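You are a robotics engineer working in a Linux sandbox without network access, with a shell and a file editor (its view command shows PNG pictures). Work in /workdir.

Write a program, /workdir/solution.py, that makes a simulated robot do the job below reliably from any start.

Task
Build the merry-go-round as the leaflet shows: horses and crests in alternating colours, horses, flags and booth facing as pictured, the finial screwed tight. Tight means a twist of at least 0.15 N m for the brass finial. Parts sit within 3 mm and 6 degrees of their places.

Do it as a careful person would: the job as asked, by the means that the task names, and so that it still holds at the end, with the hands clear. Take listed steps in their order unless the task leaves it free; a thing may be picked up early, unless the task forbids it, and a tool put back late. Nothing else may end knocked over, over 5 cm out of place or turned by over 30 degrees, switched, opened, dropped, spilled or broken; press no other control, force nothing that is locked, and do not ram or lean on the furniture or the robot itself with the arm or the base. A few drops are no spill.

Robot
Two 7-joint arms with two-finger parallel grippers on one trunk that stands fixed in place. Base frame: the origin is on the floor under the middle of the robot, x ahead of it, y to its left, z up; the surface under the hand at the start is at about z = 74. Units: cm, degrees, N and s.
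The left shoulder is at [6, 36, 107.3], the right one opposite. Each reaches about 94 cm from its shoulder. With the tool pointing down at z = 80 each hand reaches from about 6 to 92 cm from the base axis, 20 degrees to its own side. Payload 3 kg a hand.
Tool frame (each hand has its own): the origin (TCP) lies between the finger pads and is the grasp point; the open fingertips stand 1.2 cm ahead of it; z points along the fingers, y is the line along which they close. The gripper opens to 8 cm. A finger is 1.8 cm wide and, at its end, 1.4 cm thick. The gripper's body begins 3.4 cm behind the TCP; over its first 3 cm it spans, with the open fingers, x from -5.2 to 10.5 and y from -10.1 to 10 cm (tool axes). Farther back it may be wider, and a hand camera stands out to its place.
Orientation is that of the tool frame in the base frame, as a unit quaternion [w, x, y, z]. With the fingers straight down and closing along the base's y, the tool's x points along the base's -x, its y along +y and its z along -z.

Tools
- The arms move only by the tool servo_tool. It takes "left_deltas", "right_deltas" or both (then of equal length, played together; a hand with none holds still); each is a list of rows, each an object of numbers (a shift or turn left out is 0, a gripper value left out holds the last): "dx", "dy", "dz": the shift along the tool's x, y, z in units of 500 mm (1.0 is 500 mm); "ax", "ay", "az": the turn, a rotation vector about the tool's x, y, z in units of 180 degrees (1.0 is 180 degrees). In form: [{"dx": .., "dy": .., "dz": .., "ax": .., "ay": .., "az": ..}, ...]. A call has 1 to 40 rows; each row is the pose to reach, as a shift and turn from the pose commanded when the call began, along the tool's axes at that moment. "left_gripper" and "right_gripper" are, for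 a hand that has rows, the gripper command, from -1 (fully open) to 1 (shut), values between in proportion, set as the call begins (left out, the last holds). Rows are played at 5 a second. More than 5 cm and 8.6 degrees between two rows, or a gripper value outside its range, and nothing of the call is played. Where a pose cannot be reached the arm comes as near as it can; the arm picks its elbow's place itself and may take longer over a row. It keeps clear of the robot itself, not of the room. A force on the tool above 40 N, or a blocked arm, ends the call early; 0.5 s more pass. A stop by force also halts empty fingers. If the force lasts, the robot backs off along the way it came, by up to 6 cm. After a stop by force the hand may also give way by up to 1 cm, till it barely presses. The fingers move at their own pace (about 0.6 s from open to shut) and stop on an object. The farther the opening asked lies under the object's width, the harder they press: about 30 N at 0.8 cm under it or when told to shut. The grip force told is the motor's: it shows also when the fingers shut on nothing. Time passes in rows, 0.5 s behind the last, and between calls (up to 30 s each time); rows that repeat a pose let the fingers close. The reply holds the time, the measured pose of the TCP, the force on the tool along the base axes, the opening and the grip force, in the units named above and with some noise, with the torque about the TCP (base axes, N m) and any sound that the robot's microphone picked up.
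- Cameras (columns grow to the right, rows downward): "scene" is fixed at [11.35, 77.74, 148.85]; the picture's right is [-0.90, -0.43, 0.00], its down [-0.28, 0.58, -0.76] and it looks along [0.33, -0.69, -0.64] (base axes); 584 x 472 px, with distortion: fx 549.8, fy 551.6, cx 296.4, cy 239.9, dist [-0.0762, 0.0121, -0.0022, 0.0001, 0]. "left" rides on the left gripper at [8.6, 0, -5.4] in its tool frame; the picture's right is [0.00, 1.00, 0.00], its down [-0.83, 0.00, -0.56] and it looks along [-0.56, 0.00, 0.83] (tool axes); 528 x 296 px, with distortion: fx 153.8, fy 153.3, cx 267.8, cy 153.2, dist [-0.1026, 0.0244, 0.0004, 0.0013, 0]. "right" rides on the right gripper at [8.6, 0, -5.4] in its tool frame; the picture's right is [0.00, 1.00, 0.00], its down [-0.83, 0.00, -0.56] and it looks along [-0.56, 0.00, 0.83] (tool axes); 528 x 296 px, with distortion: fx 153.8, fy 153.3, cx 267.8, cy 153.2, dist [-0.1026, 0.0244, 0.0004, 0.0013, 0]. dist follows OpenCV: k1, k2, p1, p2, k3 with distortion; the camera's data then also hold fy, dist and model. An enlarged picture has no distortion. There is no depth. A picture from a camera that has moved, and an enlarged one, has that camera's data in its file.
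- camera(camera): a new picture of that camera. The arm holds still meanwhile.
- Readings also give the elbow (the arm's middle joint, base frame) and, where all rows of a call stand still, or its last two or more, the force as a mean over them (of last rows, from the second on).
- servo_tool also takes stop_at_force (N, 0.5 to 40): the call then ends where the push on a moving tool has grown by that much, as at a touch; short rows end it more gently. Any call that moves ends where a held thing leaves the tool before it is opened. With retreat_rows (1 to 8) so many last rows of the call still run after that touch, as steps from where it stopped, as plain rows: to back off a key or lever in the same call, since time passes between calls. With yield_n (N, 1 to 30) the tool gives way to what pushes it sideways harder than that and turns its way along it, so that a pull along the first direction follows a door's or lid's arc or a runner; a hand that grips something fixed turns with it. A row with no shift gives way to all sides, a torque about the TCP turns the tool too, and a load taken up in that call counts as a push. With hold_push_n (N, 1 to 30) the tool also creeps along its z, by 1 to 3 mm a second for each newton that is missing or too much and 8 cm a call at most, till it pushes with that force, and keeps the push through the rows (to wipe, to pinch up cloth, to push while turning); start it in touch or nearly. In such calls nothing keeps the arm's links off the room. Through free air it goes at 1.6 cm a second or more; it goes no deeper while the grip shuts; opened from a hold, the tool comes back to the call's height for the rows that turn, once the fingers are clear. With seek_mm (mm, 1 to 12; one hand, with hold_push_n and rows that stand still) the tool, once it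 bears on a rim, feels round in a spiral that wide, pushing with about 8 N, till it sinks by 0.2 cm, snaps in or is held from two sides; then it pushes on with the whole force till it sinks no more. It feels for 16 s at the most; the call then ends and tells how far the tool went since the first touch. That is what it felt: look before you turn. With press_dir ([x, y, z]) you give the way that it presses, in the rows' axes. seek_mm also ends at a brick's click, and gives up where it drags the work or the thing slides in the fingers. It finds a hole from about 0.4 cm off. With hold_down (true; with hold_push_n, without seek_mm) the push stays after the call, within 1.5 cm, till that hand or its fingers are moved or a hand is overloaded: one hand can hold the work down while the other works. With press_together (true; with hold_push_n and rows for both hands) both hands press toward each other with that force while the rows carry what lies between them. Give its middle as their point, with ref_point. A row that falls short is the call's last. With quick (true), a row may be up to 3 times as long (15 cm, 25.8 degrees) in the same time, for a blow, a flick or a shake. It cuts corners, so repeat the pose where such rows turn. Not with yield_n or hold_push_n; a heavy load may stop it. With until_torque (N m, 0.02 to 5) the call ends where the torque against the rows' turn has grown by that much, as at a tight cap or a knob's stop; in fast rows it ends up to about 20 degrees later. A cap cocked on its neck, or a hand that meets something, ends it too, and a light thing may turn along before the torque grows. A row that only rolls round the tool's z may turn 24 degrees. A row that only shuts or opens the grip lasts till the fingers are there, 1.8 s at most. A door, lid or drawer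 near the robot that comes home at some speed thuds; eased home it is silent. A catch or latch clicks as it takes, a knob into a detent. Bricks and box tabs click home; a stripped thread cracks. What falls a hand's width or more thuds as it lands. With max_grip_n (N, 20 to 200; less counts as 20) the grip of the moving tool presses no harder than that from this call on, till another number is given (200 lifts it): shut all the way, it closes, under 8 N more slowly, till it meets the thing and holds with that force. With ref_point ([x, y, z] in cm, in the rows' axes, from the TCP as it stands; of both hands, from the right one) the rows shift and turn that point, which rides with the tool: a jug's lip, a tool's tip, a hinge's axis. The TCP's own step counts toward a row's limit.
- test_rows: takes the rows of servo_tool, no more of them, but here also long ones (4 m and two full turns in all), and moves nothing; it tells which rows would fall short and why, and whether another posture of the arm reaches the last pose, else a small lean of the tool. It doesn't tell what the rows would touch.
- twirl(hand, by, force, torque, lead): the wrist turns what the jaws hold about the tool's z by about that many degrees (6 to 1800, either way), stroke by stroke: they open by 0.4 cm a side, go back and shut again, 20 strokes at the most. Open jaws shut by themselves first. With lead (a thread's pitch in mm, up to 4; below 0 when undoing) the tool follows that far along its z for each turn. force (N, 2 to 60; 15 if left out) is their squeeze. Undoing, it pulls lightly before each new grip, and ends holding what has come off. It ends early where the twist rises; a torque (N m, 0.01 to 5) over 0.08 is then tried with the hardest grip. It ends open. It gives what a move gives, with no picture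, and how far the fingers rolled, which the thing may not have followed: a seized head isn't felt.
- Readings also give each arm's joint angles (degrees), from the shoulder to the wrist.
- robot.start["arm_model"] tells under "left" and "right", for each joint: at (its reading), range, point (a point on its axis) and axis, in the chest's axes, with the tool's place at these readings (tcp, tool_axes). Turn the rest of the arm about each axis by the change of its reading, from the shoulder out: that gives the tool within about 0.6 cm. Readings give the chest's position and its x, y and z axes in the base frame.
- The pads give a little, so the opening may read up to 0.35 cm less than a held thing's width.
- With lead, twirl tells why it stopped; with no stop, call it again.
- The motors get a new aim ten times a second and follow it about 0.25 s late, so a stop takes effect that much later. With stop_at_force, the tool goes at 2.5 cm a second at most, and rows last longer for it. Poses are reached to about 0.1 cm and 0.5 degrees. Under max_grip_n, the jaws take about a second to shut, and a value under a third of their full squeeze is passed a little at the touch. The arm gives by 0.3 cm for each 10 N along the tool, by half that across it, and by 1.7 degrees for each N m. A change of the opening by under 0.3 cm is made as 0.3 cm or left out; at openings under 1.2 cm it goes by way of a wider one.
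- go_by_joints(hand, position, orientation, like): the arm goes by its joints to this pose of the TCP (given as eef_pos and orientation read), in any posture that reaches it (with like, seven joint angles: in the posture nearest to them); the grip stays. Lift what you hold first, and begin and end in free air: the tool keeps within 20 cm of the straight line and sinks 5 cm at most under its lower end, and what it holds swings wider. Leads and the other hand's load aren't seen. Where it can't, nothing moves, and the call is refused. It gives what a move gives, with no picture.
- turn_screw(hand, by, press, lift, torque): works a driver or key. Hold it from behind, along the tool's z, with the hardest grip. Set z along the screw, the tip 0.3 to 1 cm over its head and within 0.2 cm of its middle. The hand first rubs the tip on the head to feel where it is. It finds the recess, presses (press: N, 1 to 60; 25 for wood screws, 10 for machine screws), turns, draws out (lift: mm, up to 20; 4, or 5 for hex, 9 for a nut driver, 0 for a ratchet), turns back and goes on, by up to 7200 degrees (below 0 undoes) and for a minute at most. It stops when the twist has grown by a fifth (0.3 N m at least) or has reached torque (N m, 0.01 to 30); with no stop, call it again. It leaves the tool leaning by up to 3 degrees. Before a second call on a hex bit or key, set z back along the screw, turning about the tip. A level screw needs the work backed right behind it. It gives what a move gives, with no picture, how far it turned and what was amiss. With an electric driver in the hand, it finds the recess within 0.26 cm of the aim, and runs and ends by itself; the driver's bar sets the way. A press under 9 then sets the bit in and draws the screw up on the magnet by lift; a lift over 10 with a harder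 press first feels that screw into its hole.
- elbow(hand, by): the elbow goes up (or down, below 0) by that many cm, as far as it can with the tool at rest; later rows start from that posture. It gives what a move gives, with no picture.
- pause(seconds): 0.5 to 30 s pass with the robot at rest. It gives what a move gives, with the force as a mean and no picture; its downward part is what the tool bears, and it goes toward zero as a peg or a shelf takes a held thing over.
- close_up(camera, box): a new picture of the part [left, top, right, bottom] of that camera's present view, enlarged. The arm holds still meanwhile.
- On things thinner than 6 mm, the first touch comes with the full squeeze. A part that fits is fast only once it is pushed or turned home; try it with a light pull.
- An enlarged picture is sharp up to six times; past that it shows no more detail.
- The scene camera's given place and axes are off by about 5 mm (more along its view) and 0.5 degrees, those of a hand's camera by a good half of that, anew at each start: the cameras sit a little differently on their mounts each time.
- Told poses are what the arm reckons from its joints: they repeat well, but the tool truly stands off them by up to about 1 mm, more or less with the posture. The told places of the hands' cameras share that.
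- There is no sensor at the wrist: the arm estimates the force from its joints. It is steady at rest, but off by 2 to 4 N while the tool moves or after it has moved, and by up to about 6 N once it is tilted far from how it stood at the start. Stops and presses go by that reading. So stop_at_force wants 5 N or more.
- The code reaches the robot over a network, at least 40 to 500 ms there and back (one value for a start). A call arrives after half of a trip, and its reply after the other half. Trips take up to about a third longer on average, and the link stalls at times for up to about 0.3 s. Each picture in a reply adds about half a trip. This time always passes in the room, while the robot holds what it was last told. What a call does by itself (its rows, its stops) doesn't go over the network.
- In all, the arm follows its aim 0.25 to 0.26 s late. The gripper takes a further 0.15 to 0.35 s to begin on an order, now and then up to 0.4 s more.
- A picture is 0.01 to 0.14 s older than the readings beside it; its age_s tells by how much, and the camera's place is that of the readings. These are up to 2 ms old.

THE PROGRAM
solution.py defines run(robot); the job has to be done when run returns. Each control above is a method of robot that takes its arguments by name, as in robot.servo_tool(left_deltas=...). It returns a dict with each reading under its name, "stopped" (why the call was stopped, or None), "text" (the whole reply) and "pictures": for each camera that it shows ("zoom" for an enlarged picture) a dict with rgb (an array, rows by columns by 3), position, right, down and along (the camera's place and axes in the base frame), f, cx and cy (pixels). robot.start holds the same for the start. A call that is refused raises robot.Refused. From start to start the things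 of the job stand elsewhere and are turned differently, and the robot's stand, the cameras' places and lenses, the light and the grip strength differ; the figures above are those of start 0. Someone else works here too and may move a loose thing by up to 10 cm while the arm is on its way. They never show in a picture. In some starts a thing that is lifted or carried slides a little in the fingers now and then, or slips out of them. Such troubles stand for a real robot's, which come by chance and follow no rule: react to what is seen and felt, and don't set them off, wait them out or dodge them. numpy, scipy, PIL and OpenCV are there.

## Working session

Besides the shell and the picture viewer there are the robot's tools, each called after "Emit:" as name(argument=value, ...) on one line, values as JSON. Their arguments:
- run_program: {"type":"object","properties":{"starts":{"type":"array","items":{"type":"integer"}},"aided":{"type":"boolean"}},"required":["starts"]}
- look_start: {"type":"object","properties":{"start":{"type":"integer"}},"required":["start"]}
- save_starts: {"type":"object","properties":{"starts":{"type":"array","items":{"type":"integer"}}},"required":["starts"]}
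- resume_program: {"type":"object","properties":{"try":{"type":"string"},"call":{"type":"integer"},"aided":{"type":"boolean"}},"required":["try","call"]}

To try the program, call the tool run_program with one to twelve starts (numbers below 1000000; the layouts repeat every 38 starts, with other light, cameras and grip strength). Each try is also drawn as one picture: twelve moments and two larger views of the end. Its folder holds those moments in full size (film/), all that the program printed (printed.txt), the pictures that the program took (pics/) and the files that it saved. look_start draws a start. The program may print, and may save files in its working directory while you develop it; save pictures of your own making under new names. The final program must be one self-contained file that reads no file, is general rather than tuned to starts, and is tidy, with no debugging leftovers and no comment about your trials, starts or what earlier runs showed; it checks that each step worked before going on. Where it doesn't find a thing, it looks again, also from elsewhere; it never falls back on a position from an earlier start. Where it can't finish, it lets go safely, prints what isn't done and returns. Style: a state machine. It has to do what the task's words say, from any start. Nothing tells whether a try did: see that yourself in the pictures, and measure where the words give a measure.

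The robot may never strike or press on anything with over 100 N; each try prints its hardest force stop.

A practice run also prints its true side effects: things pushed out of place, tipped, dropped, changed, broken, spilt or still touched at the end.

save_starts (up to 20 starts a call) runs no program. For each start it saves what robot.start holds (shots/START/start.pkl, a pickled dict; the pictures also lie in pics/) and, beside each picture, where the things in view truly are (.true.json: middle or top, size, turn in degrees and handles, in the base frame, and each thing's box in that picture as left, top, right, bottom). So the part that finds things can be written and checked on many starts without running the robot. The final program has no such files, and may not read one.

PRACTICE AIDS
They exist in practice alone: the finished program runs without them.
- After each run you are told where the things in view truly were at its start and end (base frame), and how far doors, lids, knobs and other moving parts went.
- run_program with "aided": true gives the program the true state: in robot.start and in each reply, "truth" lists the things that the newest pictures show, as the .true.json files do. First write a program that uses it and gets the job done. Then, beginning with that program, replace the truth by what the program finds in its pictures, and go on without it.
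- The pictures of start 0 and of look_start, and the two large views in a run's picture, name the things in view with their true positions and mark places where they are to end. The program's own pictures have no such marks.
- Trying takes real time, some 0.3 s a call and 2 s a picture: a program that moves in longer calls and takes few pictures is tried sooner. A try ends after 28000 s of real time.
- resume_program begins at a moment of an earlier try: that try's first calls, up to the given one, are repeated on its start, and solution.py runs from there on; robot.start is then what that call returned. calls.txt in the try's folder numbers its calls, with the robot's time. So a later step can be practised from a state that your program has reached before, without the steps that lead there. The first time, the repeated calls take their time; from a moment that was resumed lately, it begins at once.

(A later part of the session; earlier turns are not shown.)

```bash
cd /workdir && ls && wc -l src/* dev/* && cat src/00_head.py src/10_geo.py src/20_fit.py
```

```text
data
dev
pics
runs
shots
solution.py
src
start0
   11 src/00_head.py
  168 src/10_geo.py
  129 src/20_fit.py
  186 src/30_arm.py
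   11 dev/e1.py
   28 dev/e2.py
   28 dev/e3.py
   63 dev/e4.py
   41 dev/e5.py
   88 dev/lib.py
    5 dev/m1.py
   26 dev/m2.py
   13 dev/m3.py
   31 dev/m4.py
   13 dev/mont.py
   47 dev/pre.py
   13 dev/show.py
   24 dev/xp.py
  925 total
"""Builds the toy merry-go-round of the leaflet with two arms and their hand cameras.

Lengths are in cm and angles in degrees. A pose is a 4 x 4 matrix; a part's frame has its origin
in the middle of its underside, with z up and x to the right as one looks at its front.
"""
import cv2
import numpy as np
from scipy.ndimage import gaussian_filter1d
from scipy.spatial import Delaunay
from scipy.spatial.transform import Rotation


# ---------------------------------------------------------------- poses

def shift(x=0.0, y=0.0, z=0.0):
    pose = np.eye(4)
    pose[:3, 3] = x, y, z
    return pose


def turn(x=0.0, y=0.0, z=0.0):
    """The turn by a rotation vector in degrees."""
    pose = np.eye(4)
    pose[:3, :3] = cv2.Rodrigues(np.radians([x, y, z], dtype=float))[0]
    return pose


def twist(six):
    return shift(*six[:3]) @ turn(*six[3:])


def untwist(pose):
    return np.r_[pose[:3, 3], Rotation.from_matrix(pose[:3, :3]).as_rotvec(degrees=True)]


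def inv(pose):
    return np.linalg.inv(pose)


def carry(pose, points):
    return np.asarray(points, float) @ pose[:3, :3].T + pose[:3, 3]


def standing(x, y, z, yaw=0.0):
    return shift(x, y, z) @ turn(z=yaw)


def yaw_of(pose):
    return float(np.degrees(np.arctan2(pose[1, 0], pose[0, 0])))


def tilt_of(pose):
    return float(np.degrees(np.arccos(np.clip(pose[2, 2], -1, 1))))


def wrap(angle, period=360.0):
    return (angle + period / 2) % period - period / 2


def norm(vector):
    return float(np.linalg.norm(vector))


def unit(vectors):
    return vectors / np.maximum(np.linalg.norm(vectors, axis=-1, keepdims=True), 1e-12)


# ---------------------------------------------------------------- shapes

class Shape:
    """Triangles that hide what is behind them, and edges that may show in a picture.

    An edge has two ends, the normals of the two faces at it, and a weight for the case that both
    faces are seen; on the outline of the shape it always counts in full.
    """

    def __init__(self, triangles=(), ends=(), normals=(), crease=()):
        self.triangles = np.reshape(triangles, (-1, 3, 3)).astype(float)
        self.ends = np.reshape(ends, (-1, 2, 3)).astype(float)
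        self.normals = np.reshape(normals, (-1, 2, 3)).astype(float)
        self.crease = np.array(crease, float)

    def __add__(self, other):
        return Shape(*(np.concatenate([getattr(self, key), getattr(other, key)])
                       for key in ("triangles", "ends", "normals", "crease")))

    def at(self, pose):
        return Shape(carry(pose, self.triangles), carry(pose, self.ends),
                     self.normals @ pose[:3, :3].T, self.crease)

    def bare(self):
        """The same body without edges: it only hides."""
        return Shape(self.triangles)


def joined(shapes):
    return sum(shapes, Shape())


def ring(radius, count=48, start=0.0):
    angles = np.radians(start + np.arange(count) * 360 / count)
    return radius * np.c_[np.cos(angles), np.sin(angles)]


def hexagon(across_flats):
    """With corners on the y axis."""
    return ring(across_flats / np.sqrt(3), 6, 30)


def rectangle(x0, x1, y0, y1):
    return np.array([[x0, y0], [x1, y0], [x1, y1], [x0, y1]], float)


def centred(width, depth):
    return rectangle(-width / 2, width / 2, -depth / 2, depth / 2)


def filled(outline, z):
    corners = outline[Delaunay(outline, qhull_options="QJ").simplices]
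    contour = outline.astype(np.float32)
    inside = [cv2.pointPolygonTest(contour, tuple(c.mean(0)), False) > 0 for c in corners]
    corners = corners[inside]
    return np.concatenate([corners, np.full((len(corners), 3, 1), z)], axis=2)


def loft(*levels, crease=1.0):
    """A body through anticlockwise outlines at rising heights, given as (outline, z)."""
    rings = np.array([np.c_[outline, np.full(len(outline), z)] for outline, z in levels])
    after = np.roll(rings, -1, axis=1)
    sides = unit(np.cross(after[1:] - rings[:-1], rings[1:] - after[:-1]))
    up = np.broadcast_to([0.0, 0.0, 1.0], rings[:1].shape)
    bands = np.concatenate([-up, sides, up])
    ends = np.concatenate([np.stack([rings, after], 2), np.stack([rings[:-1], rings[1:]], 2)])
    normals = np.concatenate([np.stack([bands[:-1], bands[1:]], 2),
                              np.stack([np.roll(sides, 1, axis=1), sides], 2)]).reshape(-1, 2, 3)
    triangles = [np.stack([rings[:-1], after[:-1], after[1:]], 2).reshape(-1, 3, 3),
                 np.stack([rings[:-1], after[1:], rings[1:]], 2).reshape(-1, 3, 3),
                 filled(*levels[0]), filled(*levels[-1])]
    sharp = (normals[:, 0] * normals[:, 1]).sum(1) < 0.85
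    return Shape(np.concatenate(triangles), ends, normals, sharp * crease)


def prism(outline, z0, z1, crease=1.0):
    return loft((outline, z0), (outline, z1), crease=crease)


def lathe(*profile, count=48, crease=1.0):
    return loft(*((ring(radius, count), z) for radius, z in profile), crease=crease)


def painted(outline, z, closed=True):
    """A line drawn on a face that looks up."""
    points = np.c_[outline, np.full(len(outline), z)]
    ends = np.stack([points, np.roll(points, -1, axis=0)], 1)[:None if closed else -1]
    return Shape((), ends, np.broadcast_to([0.0, 0.0, 1.0], ends.shape), np.ones(len(ends)))


def cut_out(outline, thickness, *lines):
    """A flat upright piece with an outline in x and z, and lines painted on both its faces."""
    outline = np.array(outline, float)
    shape = prism(outline, -thickness / 2, thickness / 2)
    for line in lines:
        mark = painted(np.array(line, float), thickness / 2, closed=False)
        mirrored = Shape((), mark.ends * [1, 1, -1], -mark.normals, mark.crease)
        shape = shape + mark + mirrored
    return shape.at(turn(x=90))


def socket(length, width, height, wall, bevel):
    """Four walls round an opening of that length and width, bevelled on the inside."""
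    def wall_piece(span, inner):
        section = np.array([[inner, 0], [inner + wall, 0], [inner + wall, height],
                            [inner + bevel, height], [inner, height - bevel]])
        return prism(section, -span / 2, span / 2, crease=0.6).at(turn(x=90))

    side = wall_piece(length + 2 * wall, width / 2)
    end = wall_piece(width, length / 2)
    return side.at(turn(z=90)) + side.at(turn(z=-90)) + end + end.at(turn(z=180))


# ---------------------------------------------------------------- pictures and edge fitting

class View:
    """A picture with its lens, the pose of the tool that carried it, and the camera's mount."""

    def __init__(self, picture, tool, mount):
        self.rgb = np.ascontiguousarray(picture["rgb"])
        self.tool, self.mount = tool, mount
        self.focal = np.array([picture["f"], picture.get("fy", picture["f"])], float)
        self.centre = np.array([picture["cx"], picture["cy"]], float) - PIXEL_MIDDLE
        self.dist = np.array(picture.get("dist", np.zeros(5)), float)
        self.size = np.array(self.rgb.shape[1::-1])
        self.log = np.log(cv2.GaussianBlur(self.rgb.astype(np.float32), (0, 0), 0.6) + 20)

    @property
    def camera(self):
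        return self.tool @ self.mount

    def pixels(self, in_camera):
        """Where points given in the camera's frame show."""
        flat = in_camera[..., :2] / np.maximum(in_camera[..., 2:], 1e-3)
        if self.dist.any():
            k1, k2, p1, p2, _ = self.dist
            x, y = flat[..., 0], flat[..., 1]
            r2 = np.minimum(x * x + y * y, 6.0)
            gain = 1 + k1 * r2 + k2 * r2 * r2
            flat = np.stack([x * gain + 2 * p1 * x * y + p2 * (r2 + 2 * x * x),
                             y * gain + 2 * p2 * x * y + p1 * (r2 + 2 * y * y)], -1)
        return flat * self.focal + self.centre

    def project(self, points):
        return self.pixels(carry(inv(self.camera), points))

    def covers(self, pixels, margin=2):
        return ((pixels >= margin) & (pixels <= self.size - 1 - margin)).all(-1)

    def on_level(self, pixels, z):
        """Where the rays through these pixels meet a height."""
        flat = ((np.reshape(pixels, (-1, 1, 2)) - self.centre) / self.focal).astype(float)
        flat = cv2.undistortPointsIter(flat, np.eye(3), self.dist, None, None, (3, 30, 1e-6))
        rays = np.c_[flat[:, 0], np.ones(len(flat))] @ self.camera[:3, :3].T
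        return self.camera[:3, 3] + rays * (z - self.camera[2, 3]) / rays[:, 2:]

    def sample(self, image, pixels):
        grid = np.asarray(pixels, np.float32).reshape(-1, pixels.shape[-2], 2)
        values = cv2.remap(image, grid, None, cv2.INTER_LINEAR, borderMode=cv2.BORDER_REPLICATE)
        return values.reshape(pixels.shape[:-1] + image.shape[2:])


PIXEL_MIDDLE = 0.5


def hidden(points, triangles):
    """Which points lie behind a triangle, all given in the camera's frame."""
    a, b, c = triangles[:, 0], triangles[:, 1], triangles[:, 2]
    planes = np.stack([np.cross(b, c), np.cross(c, a), np.cross(a, b)])
    volume = (a * planes[0]).sum(1)
    usable = np.abs(volume) > 1e-6
    planes = (planes[:, usable] / volume[usable, None]).astype(np.float32)
    distance = np.linalg.norm(points, axis=1, keepdims=True)
    nearer = (points * (1 - 0.06 / distance)).astype(np.float32)
    u, v, w = (nearer @ plane.T for plane in planes)
    return ((np.minimum(np.minimum(u, v), w) > -1e-6) & (u + v + w > 1)).any(1)


def edge_points(shape, pose, view, cover=None, spacing=4.0):
    """Spots along the edges that this view shows: edge numbers, shares along them, weights."""
    to_camera = inv(view.camera)
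    local = to_camera @ pose
    ends = carry(local, shape.ends)
    facing = (shape.normals @ local[:3, :3].T * unit(ends.mean(1))[:, None]).sum(2) < 0
    weight = np.where(facing.all(1), shape.crease, facing.any(1)) * (ends[..., 2] > 1).all(1)
    length = np.linalg.norm(np.diff(view.pixels(ends), axis=1)[:, 0], axis=1)
    counts = np.where((weight > 0) & (length > 1.5), np.clip(np.round(length / spacing), 1, 150), 0).astype(int)
    edge = np.repeat(np.arange(len(counts)), counts)
    share = (np.arange(len(edge)) - np.repeat(np.cumsum(counts) - counts, counts) + 0.5) / counts[edge]
    weight = weight[edge] * np.minimum(length[edge] / counts[edge] / spacing, 1)
    points = ends[edge, 0] + share[:, None] * (ends[edge, 1] - ends[edge, 0])
    keep = np.flatnonzero(view.covers(view.pixels(points), 3))
    triangles = carry(local, shape.triangles)
    if cover is not None:
        triangles = np.concatenate([triangles, carry(to_camera, cover.triangles)])
    if len(keep) and len(triangles):
        keep = keep[~hidden(points[keep], triangles)]
    return edge[keep], share[keep], weight[keep]


class Track:
    """The edge spots of a shape in one view, and how strong an edge runs at each side of them."""

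    STEP = 0.5

    def __init__(self, shape, pose, view, cover, reach, spacing=4.0):
        self.view = view
        self.edge, self.share, self.weight = edge_points(shape, pose, view, cover, spacing)
        ends = shape.ends[self.edge]
        self.points = ends[:, 0] + self.share[:, None] * (ends[:, 1] - ends[:, 0])
        self.pixels = view.project(carry(pose, self.points))
        along = unit(view.project(carry(pose, self.points + 0.01 * unit(ends[:, 1] - ends[:, 0]))) - self.pixels)
        self.normal = np.c_[-along[:, 1], along[:, 0]]
        self.offsets = np.arange(-np.ceil(reach) - 1, np.ceil(reach) + 1.01, self.STEP)
        self.strength = np.zeros((len(self.edge), len(self.offsets)), np.float32)
        if len(self.edge):
            line = self.pixels[:, None] + self.offsets[:, None] * self.normal[:, None]
            profile = sum(view.sample(view.log, line + side * along[:, None]) for side in (-1.5, 0, 1.5)) / 3
            slope = gaussian_filter1d(profile, 1.0, axis=1, order=1, mode="nearest") / self.STEP
            grey = slope.mean(2, keepdims=True)
            self.strength = np.sqrt(grey[..., 0] ** 2 + 3 * ((slope - grey) ** 2).sum(2))

    def moved(self, in_camera):
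        """How far the spots go across their edges if they lie at these places."""
        return ((self.view.pixels(in_camera) - self.pixels) * self.normal).sum(-1)

    def nearest_edges(self, expected, width):
        """For each spot the offset of a clear edge near the expected one, and its clearness."""
        g = self.strength
        peak = np.zeros(g.shape, bool)
        peak[:, 1:-1] = (g[:, 1:-1] > g[:, :-2]) & (g[:, 1:-1] >= g[:, 2:])
        clear = g * g / (g * g + FAINT_EDGE ** 2)
        merit = peak * clear * np.sqrt(g) / (1 + ((self.offsets - expected[:, None]) / width) ** 2)
        rows, best = np.arange(len(g)), np.clip(merit.argmax(1), 1, g.shape[1] - 2)
        low, top, high = g[rows, best - 1], g[rows, best], g[rows, best + 1]
        between = np.clip(0.5 * (low - high) / np.minimum(low - 2 * top + high, -1e-9), -0.5, 0.5)
        return self.offsets[best] + self.STEP * between, (peak * clear)[rows, best]


FAINT_EDGE = 0.025
```

```bash
cd /workdir && cat src/30_arm.py dev/lib.py dev/xp.py dev/show.py
```

```text
# ---------------------------------------------------------------- arms

DOWN = turn(y=180)
SIDE = {"left": 1, "right": -1}
OPEN = 8.0


def pointing_down(x, y, z, yaw=0.0, lean=0.0):
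    """The tool over a point, its camera towards the robot at yaw 0; a lean lowers the camera."""
    return standing(x, y, z, yaw) @ DOWN @ turn(y=-lean)


def nominal_mount():
    slant = np.radians(34.2)
    mount = shift(8.6, 0, -5.4)
    mount[:3, :3] = np.array([[0, 1, 0], [-np.cos(slant), 0, -np.sin(slant)],
                              [-np.sin(slant), 0, np.cos(slant)]]).T
    return mount


MOUNT = nominal_mount()


def between(start, end, step, angle, long_way=False):
    """Poses from one to another, easing in and out, no farther apart than a step and an angle."""
    spin = Rotation.from_matrix(end[:3, :3] @ start[:3, :3].T)
    qz, qw = spin.as_quat()[2:]
    yaw = wrap(np.degrees(2 * np.arctan2(qz, qw)))
    lean = untwist(turn(z=-yaw) @ end @ inv(start))[3:]
    if long_way:
        yaw -= 360 * np.sign(yaw)
    travel = end[:3, 3] - start[:3, 3]
    count = int(np.ceil(max(norm(travel) / step, (abs(yaw) + norm(lean)) / angle, 1)))
    speeds = np.r_[0.4, np.ones(count - 1), 0.6] if count > 1 else np.ones(1)
    poses = []
    for share in np.cumsum(speeds) / speeds.sum():
        pose = turn(z=share * yaw) @ turn(*(share * lean)) @ start
        pose[:3, 3] = start[:3, 3] + share * travel
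        poses.append(pose)
    return poses


class Chain:
    """An arm's joints, to tell beforehand whether it can follow a path."""

    def __init__(self, model, chest):
        self.at, self.range = np.array(model["at"]), np.array(model["range"])
        self.points, self.axes = np.array(model["point"]), unit(np.array(model["axis"]))
        self.rest = shift(*model["tcp"])
        self.rest[:3, :3] = Rotation.from_matrix(np.array(model["tool_axes"]).T).as_matrix()
        self.chest = chest

    def forward(self, joints):
        """The tool's pose, and a point on each joint's axis with that axis."""
        frame, points, axes = self.chest, [], []
        for point, axis, angle in zip(self.points, self.axes, joints - self.at):
            points.append(carry(frame, point))
            axes.append(frame[:3, :3] @ axis)
            step = turn(*(axis * angle))
            step[:3, 3] = point - step[:3, :3] @ point
            frame = frame @ step
        return frame @ self.rest, np.array(points), np.array(axes)

    def solve(self, pose, joints, rounds=3, like=None):
        """Joint angles near the given ones for a pose, and by how much they miss it."""
        joints = np.array(joints, float)
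        for _ in range(rounds):
            tool, points, axes = self.forward(joints)
            error = np.r_[(pose[:3, 3] - tool[:3, 3]) / 30, np.radians(untwist(pose @ inv(tool))[3:])]
            jacobian = np.c_[np.cross(axes, tool[:3, 3] - points) / 30, axes].T
            inverse = jacobian.T @ np.linalg.inv(jacobian @ jacobian.T + 1e-3 * np.eye(6))
            change = np.degrees(inverse @ error)
            if like is not None:
                change += 0.3 * (np.eye(7) - inverse @ jacobian) @ (like - joints)
            joints += np.clip(change, -20, 20)
        return joints, 30 * norm(error)

    def slack(self, poses, joints):
        """How many degrees the joints keep from their limits along a path, and where they end."""
        least = np.inf
        for pose in poses:
            joints, miss = self.solve(pose, joints)
            room = np.minimum(joints - self.range[:, 0], self.range[:, 1] - joints)
            room[3] = min(room[3] * 3, joints[3] - 35)
            least = min(least, room.min(), np.inf if miss < 0.5 else -10 * miss)
        return least, joints


class Arm:
    """One arm with its gripper and camera."""

    def __init__(self, robot, name, readings):
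        self.robot, self.name, self.readings = robot, name, readings
        chest = shift(*readings["chest position"])
        chest[:3, :3] = np.array(readings["chest axes"]).T
        self.chain = Chain(robot.start["arm_model"][name], chest)
        self.lens = robot.start["pictures"][name]
        self.mount = MOUNT
        self.aim = self.tool

    def read(self, key):
        return np.array(self.readings[f"{self.name}_{key}"], float)

    @property
    def tool(self):
        pose = shift(*self.read("eef_pos"))
        pose[:3, :3] = Rotation.from_quat(np.roll(self.read("orientation"), -1)).as_matrix()
        return pose

    @property
    def joints(self):
        return self.read("joint angles")

    @property
    def gap(self):
        return float(self.read("finger_gap"))

    def call(self, control, **arguments):
        reply = getattr(self.robot, control)(**arguments)
        self.readings.update(reply)
        return reply

    def play(self, poses, gap=None, **options):
        """Sends poses as rows; tells why the arm stopped early, if it did."""
        poses = list(poses)
        while poses:
            steps = [untwist(inv(self.aim) @ pose) for pose in poses[:40]]
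            count = next((i for i, step in enumerate(steps) if norm(step[3:]) > 165), len(steps))
            rows = [dict(zip(("dx", "dy", "dz", "ax", "ay", "az"), (step / ROW_UNITS).tolist()))
                    for step in steps[:count]]
            arguments = {f"{self.name}_deltas": rows, **options}
            if gap is not None:
                arguments[f"{self.name}_gripper"] = float(np.clip(1 - gap / 4, -1, 1))
            stopped = self.call("servo_tool", **arguments)["stopped"]
            self.aim, poses = poses[count - 1], poses[count:]
            lag = untwist(inv(self.aim) @ self.tool)
            if stopped or "hold_push_n" in options or norm(lag[:3]) > 0.8 or norm(lag[3:]) > 4:
                self.aim = self.tool
                return stopped or ("hold_push_n" not in options and "it fell short") or None
        return None

    def path(self, stops, step=4.0, angle=8.0, start=None):
        """Rows through the stops, turning whichever way round suits the wrist; also their slack."""
        here, joints = start or (self.aim, self.joints)
        poses, least = [], np.inf
        for stop in stops:
            leg = between(here, stop, step, angle)
            slack, ending = self.chain.slack(leg[1::2] + leg[-1:], joints)
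            if slack < 25 and len(leg) > 3:
                other = between(here, stop, step, angle, long_way=True)
                other_slack, other_ending = self.chain.slack(other[1::2] + other[-1:], joints)
                if other_slack > slack + 10:
                    leg, slack, ending = other, other_slack, other_ending
            poses, here, joints, least = poses + leg, stop, ending, min(least, slack)
        return poses, least, joints

    def go(self, *stops, step=4.0, angle=8.0, rest=1, **options):
        poses = self.path(stops, step, angle)[0]
        return self.play(poses + poses[-1:] * rest, **options)

    def set_gap(self, gap, rows=3, **options):
        return self.play([self.aim] * rows, gap=gap, **options)

    def view_of(self, picture):
        tool = self.tool
        axes = np.c_[picture["right"], picture["down"], picture["along"]]
        tool[:3, :3] = Rotation.from_matrix(axes @ MOUNT[:3, :3].T).as_matrix()
        return View(picture, tool, self.mount)

    def look(self):
        return self.view_of(self.call("camera", camera=self.name)["pictures"][self.name])

    def look_closely(self, points, margin=1.15):
        """An enlarged picture that holds these points of the base frame."""
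        wide = View(self.lens, self.tool, self.mount)
        pixels = np.clip(wide.project(np.reshape(points, (-1, 3))), 0, wide.size)
        low, high = pixels.min(0), pixels.max(0)
        half = wide.size / 2 * np.clip(margin * ((high - low) / wide.size).max(), 1 / 6, 0.8)
        middle = np.clip((low + high) / 2, half, wide.size - half)
        box = np.round(np.r_[middle - half, middle + half]).astype(int).tolist()
        return self.view_of(self.call("close_up", camera=self.name, box=box)["pictures"]["zoom"])


ROW_UNITS = np.array([50.0, 50.0, 50.0, 180.0, 180.0, 180.0])

import glob,pickle,sys,json
src=''.join(open(f).read() for f in sorted(glob.glob('/workdir/src/*.py')))
exec(compile(src,'lib','exec'))
np.set_printoptions(precision=3,suppress=True,linewidth=200)
sys.path.insert(0,'/workdir/dev')
from show import mont
A0=np.radians(34.2)
NOM=np.eye(4); NOM[:3,0]=[0,1,0]; NOM[:3,1]=[-np.cos(A0),0,-np.sin(A0)]; NOM[:3,2]=[-np.sin(A0),0,np.cos(A0)]; NOM[:3,3]=[8.6,0,-5.4]
def campose(c):
    T=np.eye(4); M=np.c_[c['right'],c['down'],c['along']]; u,_,v=np.linalg.svd(M); T[:3,:3]=u@v; T[:3,3]=c['position']; return T
def mkview(d,mount=None,mode='tcp'):
    if 'tool' in d: tool=d['tool'].copy()
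    else:
        tool=campose(d['pic'])@inv(NOM)
        if mode=='tcp': tool[:3,3]=d['p']
    v=View(d['pic'],tool,NOM if mount is None else mount); v.gap=d['gap']; return v
def overlay(view,items,sc=2,cover=None,crop=None):
    im=cv2.resize(view.rgb,None,fx=sc,fy=sc,interpolation=cv2.INTER_CUBIC)
    im=(255*(im/255.)**0.8).astype(np.uint8)
    for shape,pose in items:
        e,s,w=edge_points(shape,pose,view,cover,3.0)
        P=shape.ends[e,0]+s[:,None]*(shape.ends[e,1]-shape.ends[e,0])
        for u in view.project(carry(pose,P)):
            x,y=np.round((u+0.5)*sc-0.5).astype(int); im[y:y+1,x:x+1]=(0,255,255); im[y:y+2,x:x+2]=(0,255,255) if sc>2 else im[y:y+2,x:x+2]
    return im
def rect(view,frame,x0,x1,y0,y1,ppc=60,grid=1.0,gamma=0.7):
    # rectified picture of the plane z=0 of frame; y up
    xs=np.arange(x0,x1,1/ppc); ys=np.arange(y1,y0,-1/ppc)
    P=np.stack(list(np.meshgrid(xs,ys))+[np.zeros((len(ys),len(xs)))],-1)
    uv=view.project(carry(frame,P)).astype(np.float32)
    im=cv2.remap(view.rgb,uv,None,cv2.INTER_CUBIC); im=(255*(im/255.)**gamma).astype(np.uint8)
    if grid:
        for gx in np.arange(np.ceil(x0/grid)*grid,x1,grid):
            u=int(round((gx-x0)*ppc)); im[::4,min(u,im.shape[1]-1)]=(0,0,255); cv2.putText(im,'%g'%round(gx,2),(u+2,im.shape[0]-4),0,0.4,(0,0,255),1)
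        for gy in np.arange(np.ceil(y0/grid)*grid,y1,grid):
            v=int(round((y1-gy)*ppc)); im[min(v,im.shape[0]-1),::4]=(0,0,255); cv2.putText(im,'%g'%round(gy,2),(2,v-2),0,0.4,(0,0,255),1)
    return im
def shapefit(views,build,par,free,hands,mounts,reaches=(8,5,3,2,2),prior=None,verbose=True):
    """build(par)->list of (shape,pose); par dict; free: dict name->sigma. mounts: dict hand->6vec (free if 'mount_'+hand in free)"""
    par=dict(par); free=dict(free); groups=[]; hands=list(hands)
    for k,v in enumerate(views):
        g=next((j for j,u in enumerate(groups) if np.abs(u[0]-v.tool).max()<0.06 and u[1]==hands[k]),None)
        if g is None: groups.append((v.tool,hands[k])); g=len(groups)-1
        hands[k]=(hands[k],g)
        if prior:
            for i in range(6): par.setdefault(f'g{g}_{i}',0.); free[f'g{g}_{i}']=prior[i//3]
    par0={k:(0. if k[0] in 'gm' and k[-1].isdigit() and len(k)>2 else x) for k,x in par.items()}; names=list(free)
    def mt(p,h): return twist([p.get(f'g{h[1]}_{i}',0) for i in range(6)])@NOM@twist([p.get(f'm{h[0]}{i}',mounts[h[0]][i]) for i in range(6)])
    for reach in reaches:
        items=build(par); tr=[]
        for v,h in zip(views,hands):
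            v.mount=mt(par,h)
            for k,(s,T) in enumerate(items):
                intool=isinstance(T,str)
                if intool: continue
                cov=joined([o.at(U) for j,(o,U) in enumerate(items) if j!=k]+[HAND_COVER(v,getattr(v,'gap',8))])
                t=Track(s,T,v,cov,reach+2)
                if len(t.edge): tr.append((t,k,h))
        def offs(p):
            it=build(p); out=[]
            for t,k,h in tr:
                s,T=it[k]; e=s.ends[t.edge]; P=e[:,0]+t.share[:,None]*(e[:,1]-e[:,0])
                out.append(t.moved(carry(inv(t.view.tool@mt(p,h))@T,P)))
            return np.concatenate(out)
        J=np.stack([(offs({**par,n:par[n]+1e-3})-0)/1e-3 for n in names],1)
        sig=np.array([free[n] for n in names]); d0=np.array([par[n]-par0[n] for n in names]); d=np.zeros(len(names))
        W0=np.concatenate([t.weight for t,_,_ in tr]); cuts=np.cumsum([len(t.edge) for t,_,_ in tr])[:-1]
        for it in range(6):
            ex=J@d; wd=reach/2*(1-it/10)
            m=[t.nearest_edges(e,wd) for (t,_,_),e in zip(tr,np.split(ex,cuts))]
            o=np.concatenate([a for a,b in m]); c=np.concatenate([b for a,b in m])
            w=W0*c/(1+((o-ex)/(wd*0.6))**2)**2*0.3
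            H=J.T@(J*w[:,None])+np.diag(1/sig**2)
            d=np.linalg.solve(H,J.T@(w*o)-d0/sig**2)
        for n,x in zip(names,d): par[n]+=x
        r=o-J@d
        if verbose and reach==reaches[-1]: print('reach',reach,'n',len(o),'rms %.3f'%np.sqrt((w*r*r).sum()/w.sum()),'inl %.2f'%((W0*c*(abs(r)<1)).sum()/W0.sum()))
    sd=np.sqrt(np.diag(np.linalg.inv(H)))
    if verbose: print('  '.join(f'{n}={par[n]:.3f}({s:.3f})' for n,s in zip(names,sd) if not (n[0]=='g' and '_' in n)))
    for v,h in zip(views,hands): v.mount=mt(par,h)
    return par
def HAND_COVER(v,gap=8.0):
    f=prism(rectangle(-1.0,1.0,gap/2-0.05,gap/2+1.5),-1.0,1.2)+loft((rectangle(-1.1,1.1,gap/2+1.2,gap/2+2.8),-3.4),(rectangle(-1,1,gap/2+0.4,gap/2+1.6),-0.9))
    return (f+f.at(turn(z=180))+prism(centred(6.4,20),-9,-3.4)).at(v.tool).bare()

def M7():
    p=pickle.load(open('/workdir/data/plinth_final.pkl','rb'))
    return {h:np.array([p[f'm{h}{i}'] for i in range(6)]) for h in ('left','right')}
import pickle
np.set_printoptions(precision=2,suppress=True,linewidth=200)
class X:
    def __init__(s,robot):
        s.robot=robot; rd=dict(robot.start); s.L=Arm(robot,'left',rd); s.R=Arm(robot,'right',rd); s.D=[]
    def go(s,a,*st,**k):
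        _,sl,j=a.path(st,k.get('step',4),k.get('angle',8))
        r=a.go(*st,**k); e=untwist(inv(st[-1])@a.tool)
        print(a.name,st[-1][:3,3],'err',e,r,'slack %.0f'%sl,'J',a.joints.round(),'pred',(j-a.joints).round(),'F',a.read('force'),'gap',a.gap,'t',a.readings['clock'])
    def keep(s,tag,a,v):
        o=s.L if a is s.R else s.R
        s.D.append(dict(tag=tag,hand=a.name,pic=dict(rgb=v.rgb,f=v.focal[0],fy=v.focal[1],cx=v.centre[0]+PIXEL_MIDDLE,cy=v.centre[1]+PIXEL_MIDDLE,dist=v.dist),tool=v.tool,gap=a.gap,other=o.tool,ogap=o.gap))
        pickle.dump(s.D,open('data.pkl','wb'))
    def zoom(s,tag,a,pt,r):
        pt=np.array(pt,float); C=(a.tool@a.mount)
        s.keep(tag,a,a.look_closely([pt+C[:3,1]*r,pt-C[:3,1]*r],1.0))
    def shot(s,tag,a,pt,dist,yaw=0,lean=0,off=0,z=(5,),safe=95):
        T=pointing_down(0,0,0,yaw,lean); an=np.radians(34.2-off); al=T[:3,:3]@np.array([-np.sin(an),0,np.cos(an)])
        T[:3,3]=np.array(pt,float)-al*dist-T[:3,:3]@MOUNT[:3,3]
        up=lambda P:shift(z=max(0,safe-P[2,3]))@P
        s.go(a,up(a.aim),up(T),T)
        for m in z:
            if isinstance(m,tuple): s.zoom(tag,a,m[0],m[1])
            else: s.zoom(tag,a,pt,m)
import sys,pickle,cv2,numpy as np
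def mont(ims,cols,sc,out,labels=None,gamma=0.75):
    ims=[cv2.resize(i,None,fx=sc,fy=sc,interpolation=cv2.INTER_CUBIC) for i in ims]
    h=max(i.shape[0] for i in ims); w=max(i.shape[1] for i in ims)
    W=np.zeros((h*((len(ims)+cols-1)//cols),w*cols,3),np.uint8)
    for k,i in enumerate(ims):
        i=(255*(i/255.)**gamma).astype(np.uint8).copy()
        if labels: cv2.putText(i,str(labels[k]),(4,14),0,0.5,(255,0,255),1)
        W[k//cols*h:k//cols*h+i.shape[0],k%cols*w:k%cols*w+i.shape[1]]=i
    cv2.imwrite(out,W[:,:,::-1])
if __name__=='__main__':
    D=pickle.load(open(sys.argv[1],'rb')); idx=[int(a) for a in sys.argv[4:]]
    mont([D[i]['pic']['rgb'][::-1,::-1] for i in idx],int(sys.argv[2]),float(sys.argv[3]),'pics/a.png',idx)
```

```bash
cd /workdir && cat dev/m4.py dev/e5.py && ls shots/7/pics start0/pics && ls pics | head -50
```

```text
from lib import *
D7=pickle.load(open('data/d7.pkl','rb')); D8=pickle.load(open('data/d8.pkl','rb')); M=M7()
def go(name,ds,model,p,fixed,pose,stages=((10,6),(6,4,3,2,2)),posefree=dict(x=.3,y=.3,z=.1,yaw=2,rx=1,ry=1),sg=0.1):
    views=[mkview(d) for d in ds]; hands=[d['hand'] for d in ds]
    q=dict(p); q.update(dict(zip(('x','y','z','yaw'),pose)),rx=0,ry=0)
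    build=lambda p:[(model(p),standing(p['x'],p['y'],p['z'],p['yaw'])@turn(p['rx'],p['ry']))]
    print('==',name)
    q=shapefit(views,build,q,posefree,hands,M,stages[0],verbose=False)
    free=dict(posefree); free.update({k:sg for k in p if k not in fixed})
    q=shapefit(views,build,q,free,hands,M,stages[1],prior=(0.03,0.05))
    return [overlay(v,build(q),1.5) for v in views],q
def disc(p):
    s=lathe((p['R'],0),(p['R'],p['t']),count=72)+lathe((p['hr'],p['t']),(p['hr'],p['hz']))+painted(hexagon(p['hex']),p['hz'])
    so=socket(p['sl'],p['sw'],p['sh'],p['wall'],p['bev']).at(shift(0,-p['sr'],p['t']))
    return s+joined(so.at(turn(z=60*k)) for k in range(6))
def canopy(p):
    s=lathe((p['R'],0),(p['R'],p['t']),(p['hr'],p['cz']),(p['hr'],p['hz']),count=72)+painted(ring(p['hole'],16),p['hz'])
    for k in range(12):
        sl=np.degrees(np.arctan2(p['cz']-p['t'],p['R']-p['hr'])); L=np.hypot(p['cz']-p['t'],p['R']-p['hr'])
        s=s+painted(np.array([[0,0],[-L,0]]),0,False).at(turn(z=30*k)@shift(p['R'],0,p['t'])@turn(y=sl))
    return s
def column(p):
    s=lathe((p['R'],0),(p['R'],p['h']))+loft((hexagon(p['hex']),p['h']),(hexagon(p['hex']),p['hz']-p['ch']),(hexagon(p['hex2']),p['hz']),crease=.6)+lathe((p['sr'],p['hz']),(p['sr'],p['top']-.12),(p['sr']-.12,p['top']),count=16,crease=0)
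    for z in ('b1','b2','b3'): s=s+lathe((p['R']+.01,p[z]-p['bw']/2),(p['R']+.01,p[z]+p['bw']/2))
    return s
if __name__=='__main__':
    a,_=go('platform',D8[0:8],disc,dict(R=7.6,t=0.6,hr=1.75,hz=2.2,hex=2.04,sl=1.14,sw=0.64,sh=1.0,sr=5.1,wall=.32,bev=.125),(),(71.9,43,74.7,87))
    b,_=go('deck',D7[46:52],disc,dict(R=8,t=0.5,hr=1.5,hz=1.6,hex=1.44,sl=2.04,sw=0.44,sh=0.7,sr=6.7,wall=.32,bev=.125),(),(70.1,-32.8,74.7,147))
    c,_=go('canopy',D8[13:16],canopy,dict(R=5.4,t=0.3,hr=1.35,cz=2.0,hz=3.0,hole=0.35),(),(44.5,21.9,74.7,55))
    d,_=go('column',D7[52:58],column,dict(R=1.7,h=6.3,hex=1.4,hex2=1.1,hz=7.8,ch=0.2,sr=0.3,top=11.1,b1=1.9,b2=3.8,b3=5.7,bw=.35),(),(54.2,-22.9,74.7,179))
    mont([a[0],a[5],b[0],b[5],c[0],c[1],d[0],d[3]],2,1,'pics/a.png',gamma=1)
def run(robot):
    x=X(robot); L,R=x.L,x.R
    x.go(R,pointing_down(45,-45,104)); x.go(L,pointing_down(50,30,104))
    P=[71.9,43,76]
    for yaw,le in ((0,0),(70,0),(-70,25),(180,0)):
        x.shot('platform',L,P,18,yaw,le,0,(8,3.5))
    P=[48.1,36.7,78.6]
    x.shot('horse',L,P,18,0,30,0,(4.5,([48.1,36.7,76],2),([48.1,36.7,79],2)))
    x.shot('horse',L,P,18,-45,15,0,(4.5,))
    x.shot('horse',L,P,18,70,0,10,(4.5,))
    P=[44.5,21.9,76.2]
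    x.shot('canopy',L,P,20,0,0,10,(6,))
    x.shot('canopy',L,P,20,-60,35,0,(4,))
    x.shot('canopy',L,P,20,60,10,0,(5,))
    x.go(L,pointing_down(50,35,104))
    for g in (0,2,5,8):
        L.set_gap(g,5); x.zoom('finger',L,L.tool[:3,3],3.2)
    # show parts held by the left hand to the right camera
    look=pointing_down(55,-8,92,90,62)
    x.go(R,pointing_down(55,-20,100,90),look)
    show=pointing_down(55,8,97)
    x.go(L,show); x.zoom('hand',R,[55,8,103],14)
    x.go(L,pointing_down(55,14,97,-90)); x.zoom('hand',R,[55,14,103],14)
    x.go(L,pointing_down(48.1,36.7,95),pointing_down(48.1,36.7,81.8,-3),gap=3)
    L.set_gap(0,5); x.zoom('heldhorse',L,[48.1,36.7,78.6],4.5)
    x.go(L,pointing_down(48.1,36.7,95,-3),step=2); x.zoom('heldhorse',L,L.tool[:3,3]-[0,0,3.3],4.5)
    x.go(L,pointing_down(55,8,97,90)); x.zoom('showhorse',R,[55,8,94],5); x.zoom('showhorse',R,[55,8,91],2)
    x.go(L,pointing_down(55,8,97,30)); x.zoom('showhorse',R,[55,8,94],5)
    x.go(L,pointing_down(48.1,36.7,95,-3),pointing_down(48.1,36.7,83,-3))
    x.go(L,pointing_down(48.1,36.7,81.8,-3),step=0.3,stop_at_force=8); L.set_gap(3)
    x.go(L,pointing_down(48.1,36.7,95,-3),pointing_down(44.5,21.9,95),pointing_down(44.5,21.9,78.0),gap=5)
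    L.set_gap(0,5); x.zoom('heldcanopy',L,[44.5,21.9,76],6)
    x.go(L,pointing_down(44.5,21.9,95),pointing_down(55,8,97,0)); x.zoom('showcanopy',R,[55,8,96],4)
    x.go(L,pointing_down(55,8,97,0)@turn(x=40)); x.zoom('showcanopy',R,[55,8,96],6)
    x.go(L,pointing_down(44.5,21.9,95),pointing_down(44.5,21.9,78.1)); L.set_gap(5)
    x.go(L,pointing_down(44.5,21.9,95),pointing_down(71.9,43,95),pointing_down(71.9,43,76.8),gap=6)
    L.set_gap(0,5); x.zoom('heldplatform',L,[71.9,43,76],8)
    x.go(L,pointing_down(71.9,43,95),pointing_down(55,10,97,0)); x.zoom('heldplatform',L,L.tool[:3,3]-[0,0,1],8)
    x.go(L,pointing_down(55,10,97,0)@turn(x=40)); x.zoom('showplatform',R,[55,10,96],6)
    x.go(L,pointing_down(71.9,43,95),pointing_down(71.9,43,76.9)); L.set_gap(6)
    x.go(L,pointing_down(71.9,43,95))
shots/7/pics:
000_left.json
000_left.png
000_left.true.json
000_right.json
000_right.png
000_right.true.json
000_scene.json
000_scene.png
000_scene.true.json

start0/pics:
000_left.json
000_left.png
000_right.json
000_right.png
000_scene.json
000_scene.png
a.png
b.png
c.png
leaf.png
m0.png
m1.png
```

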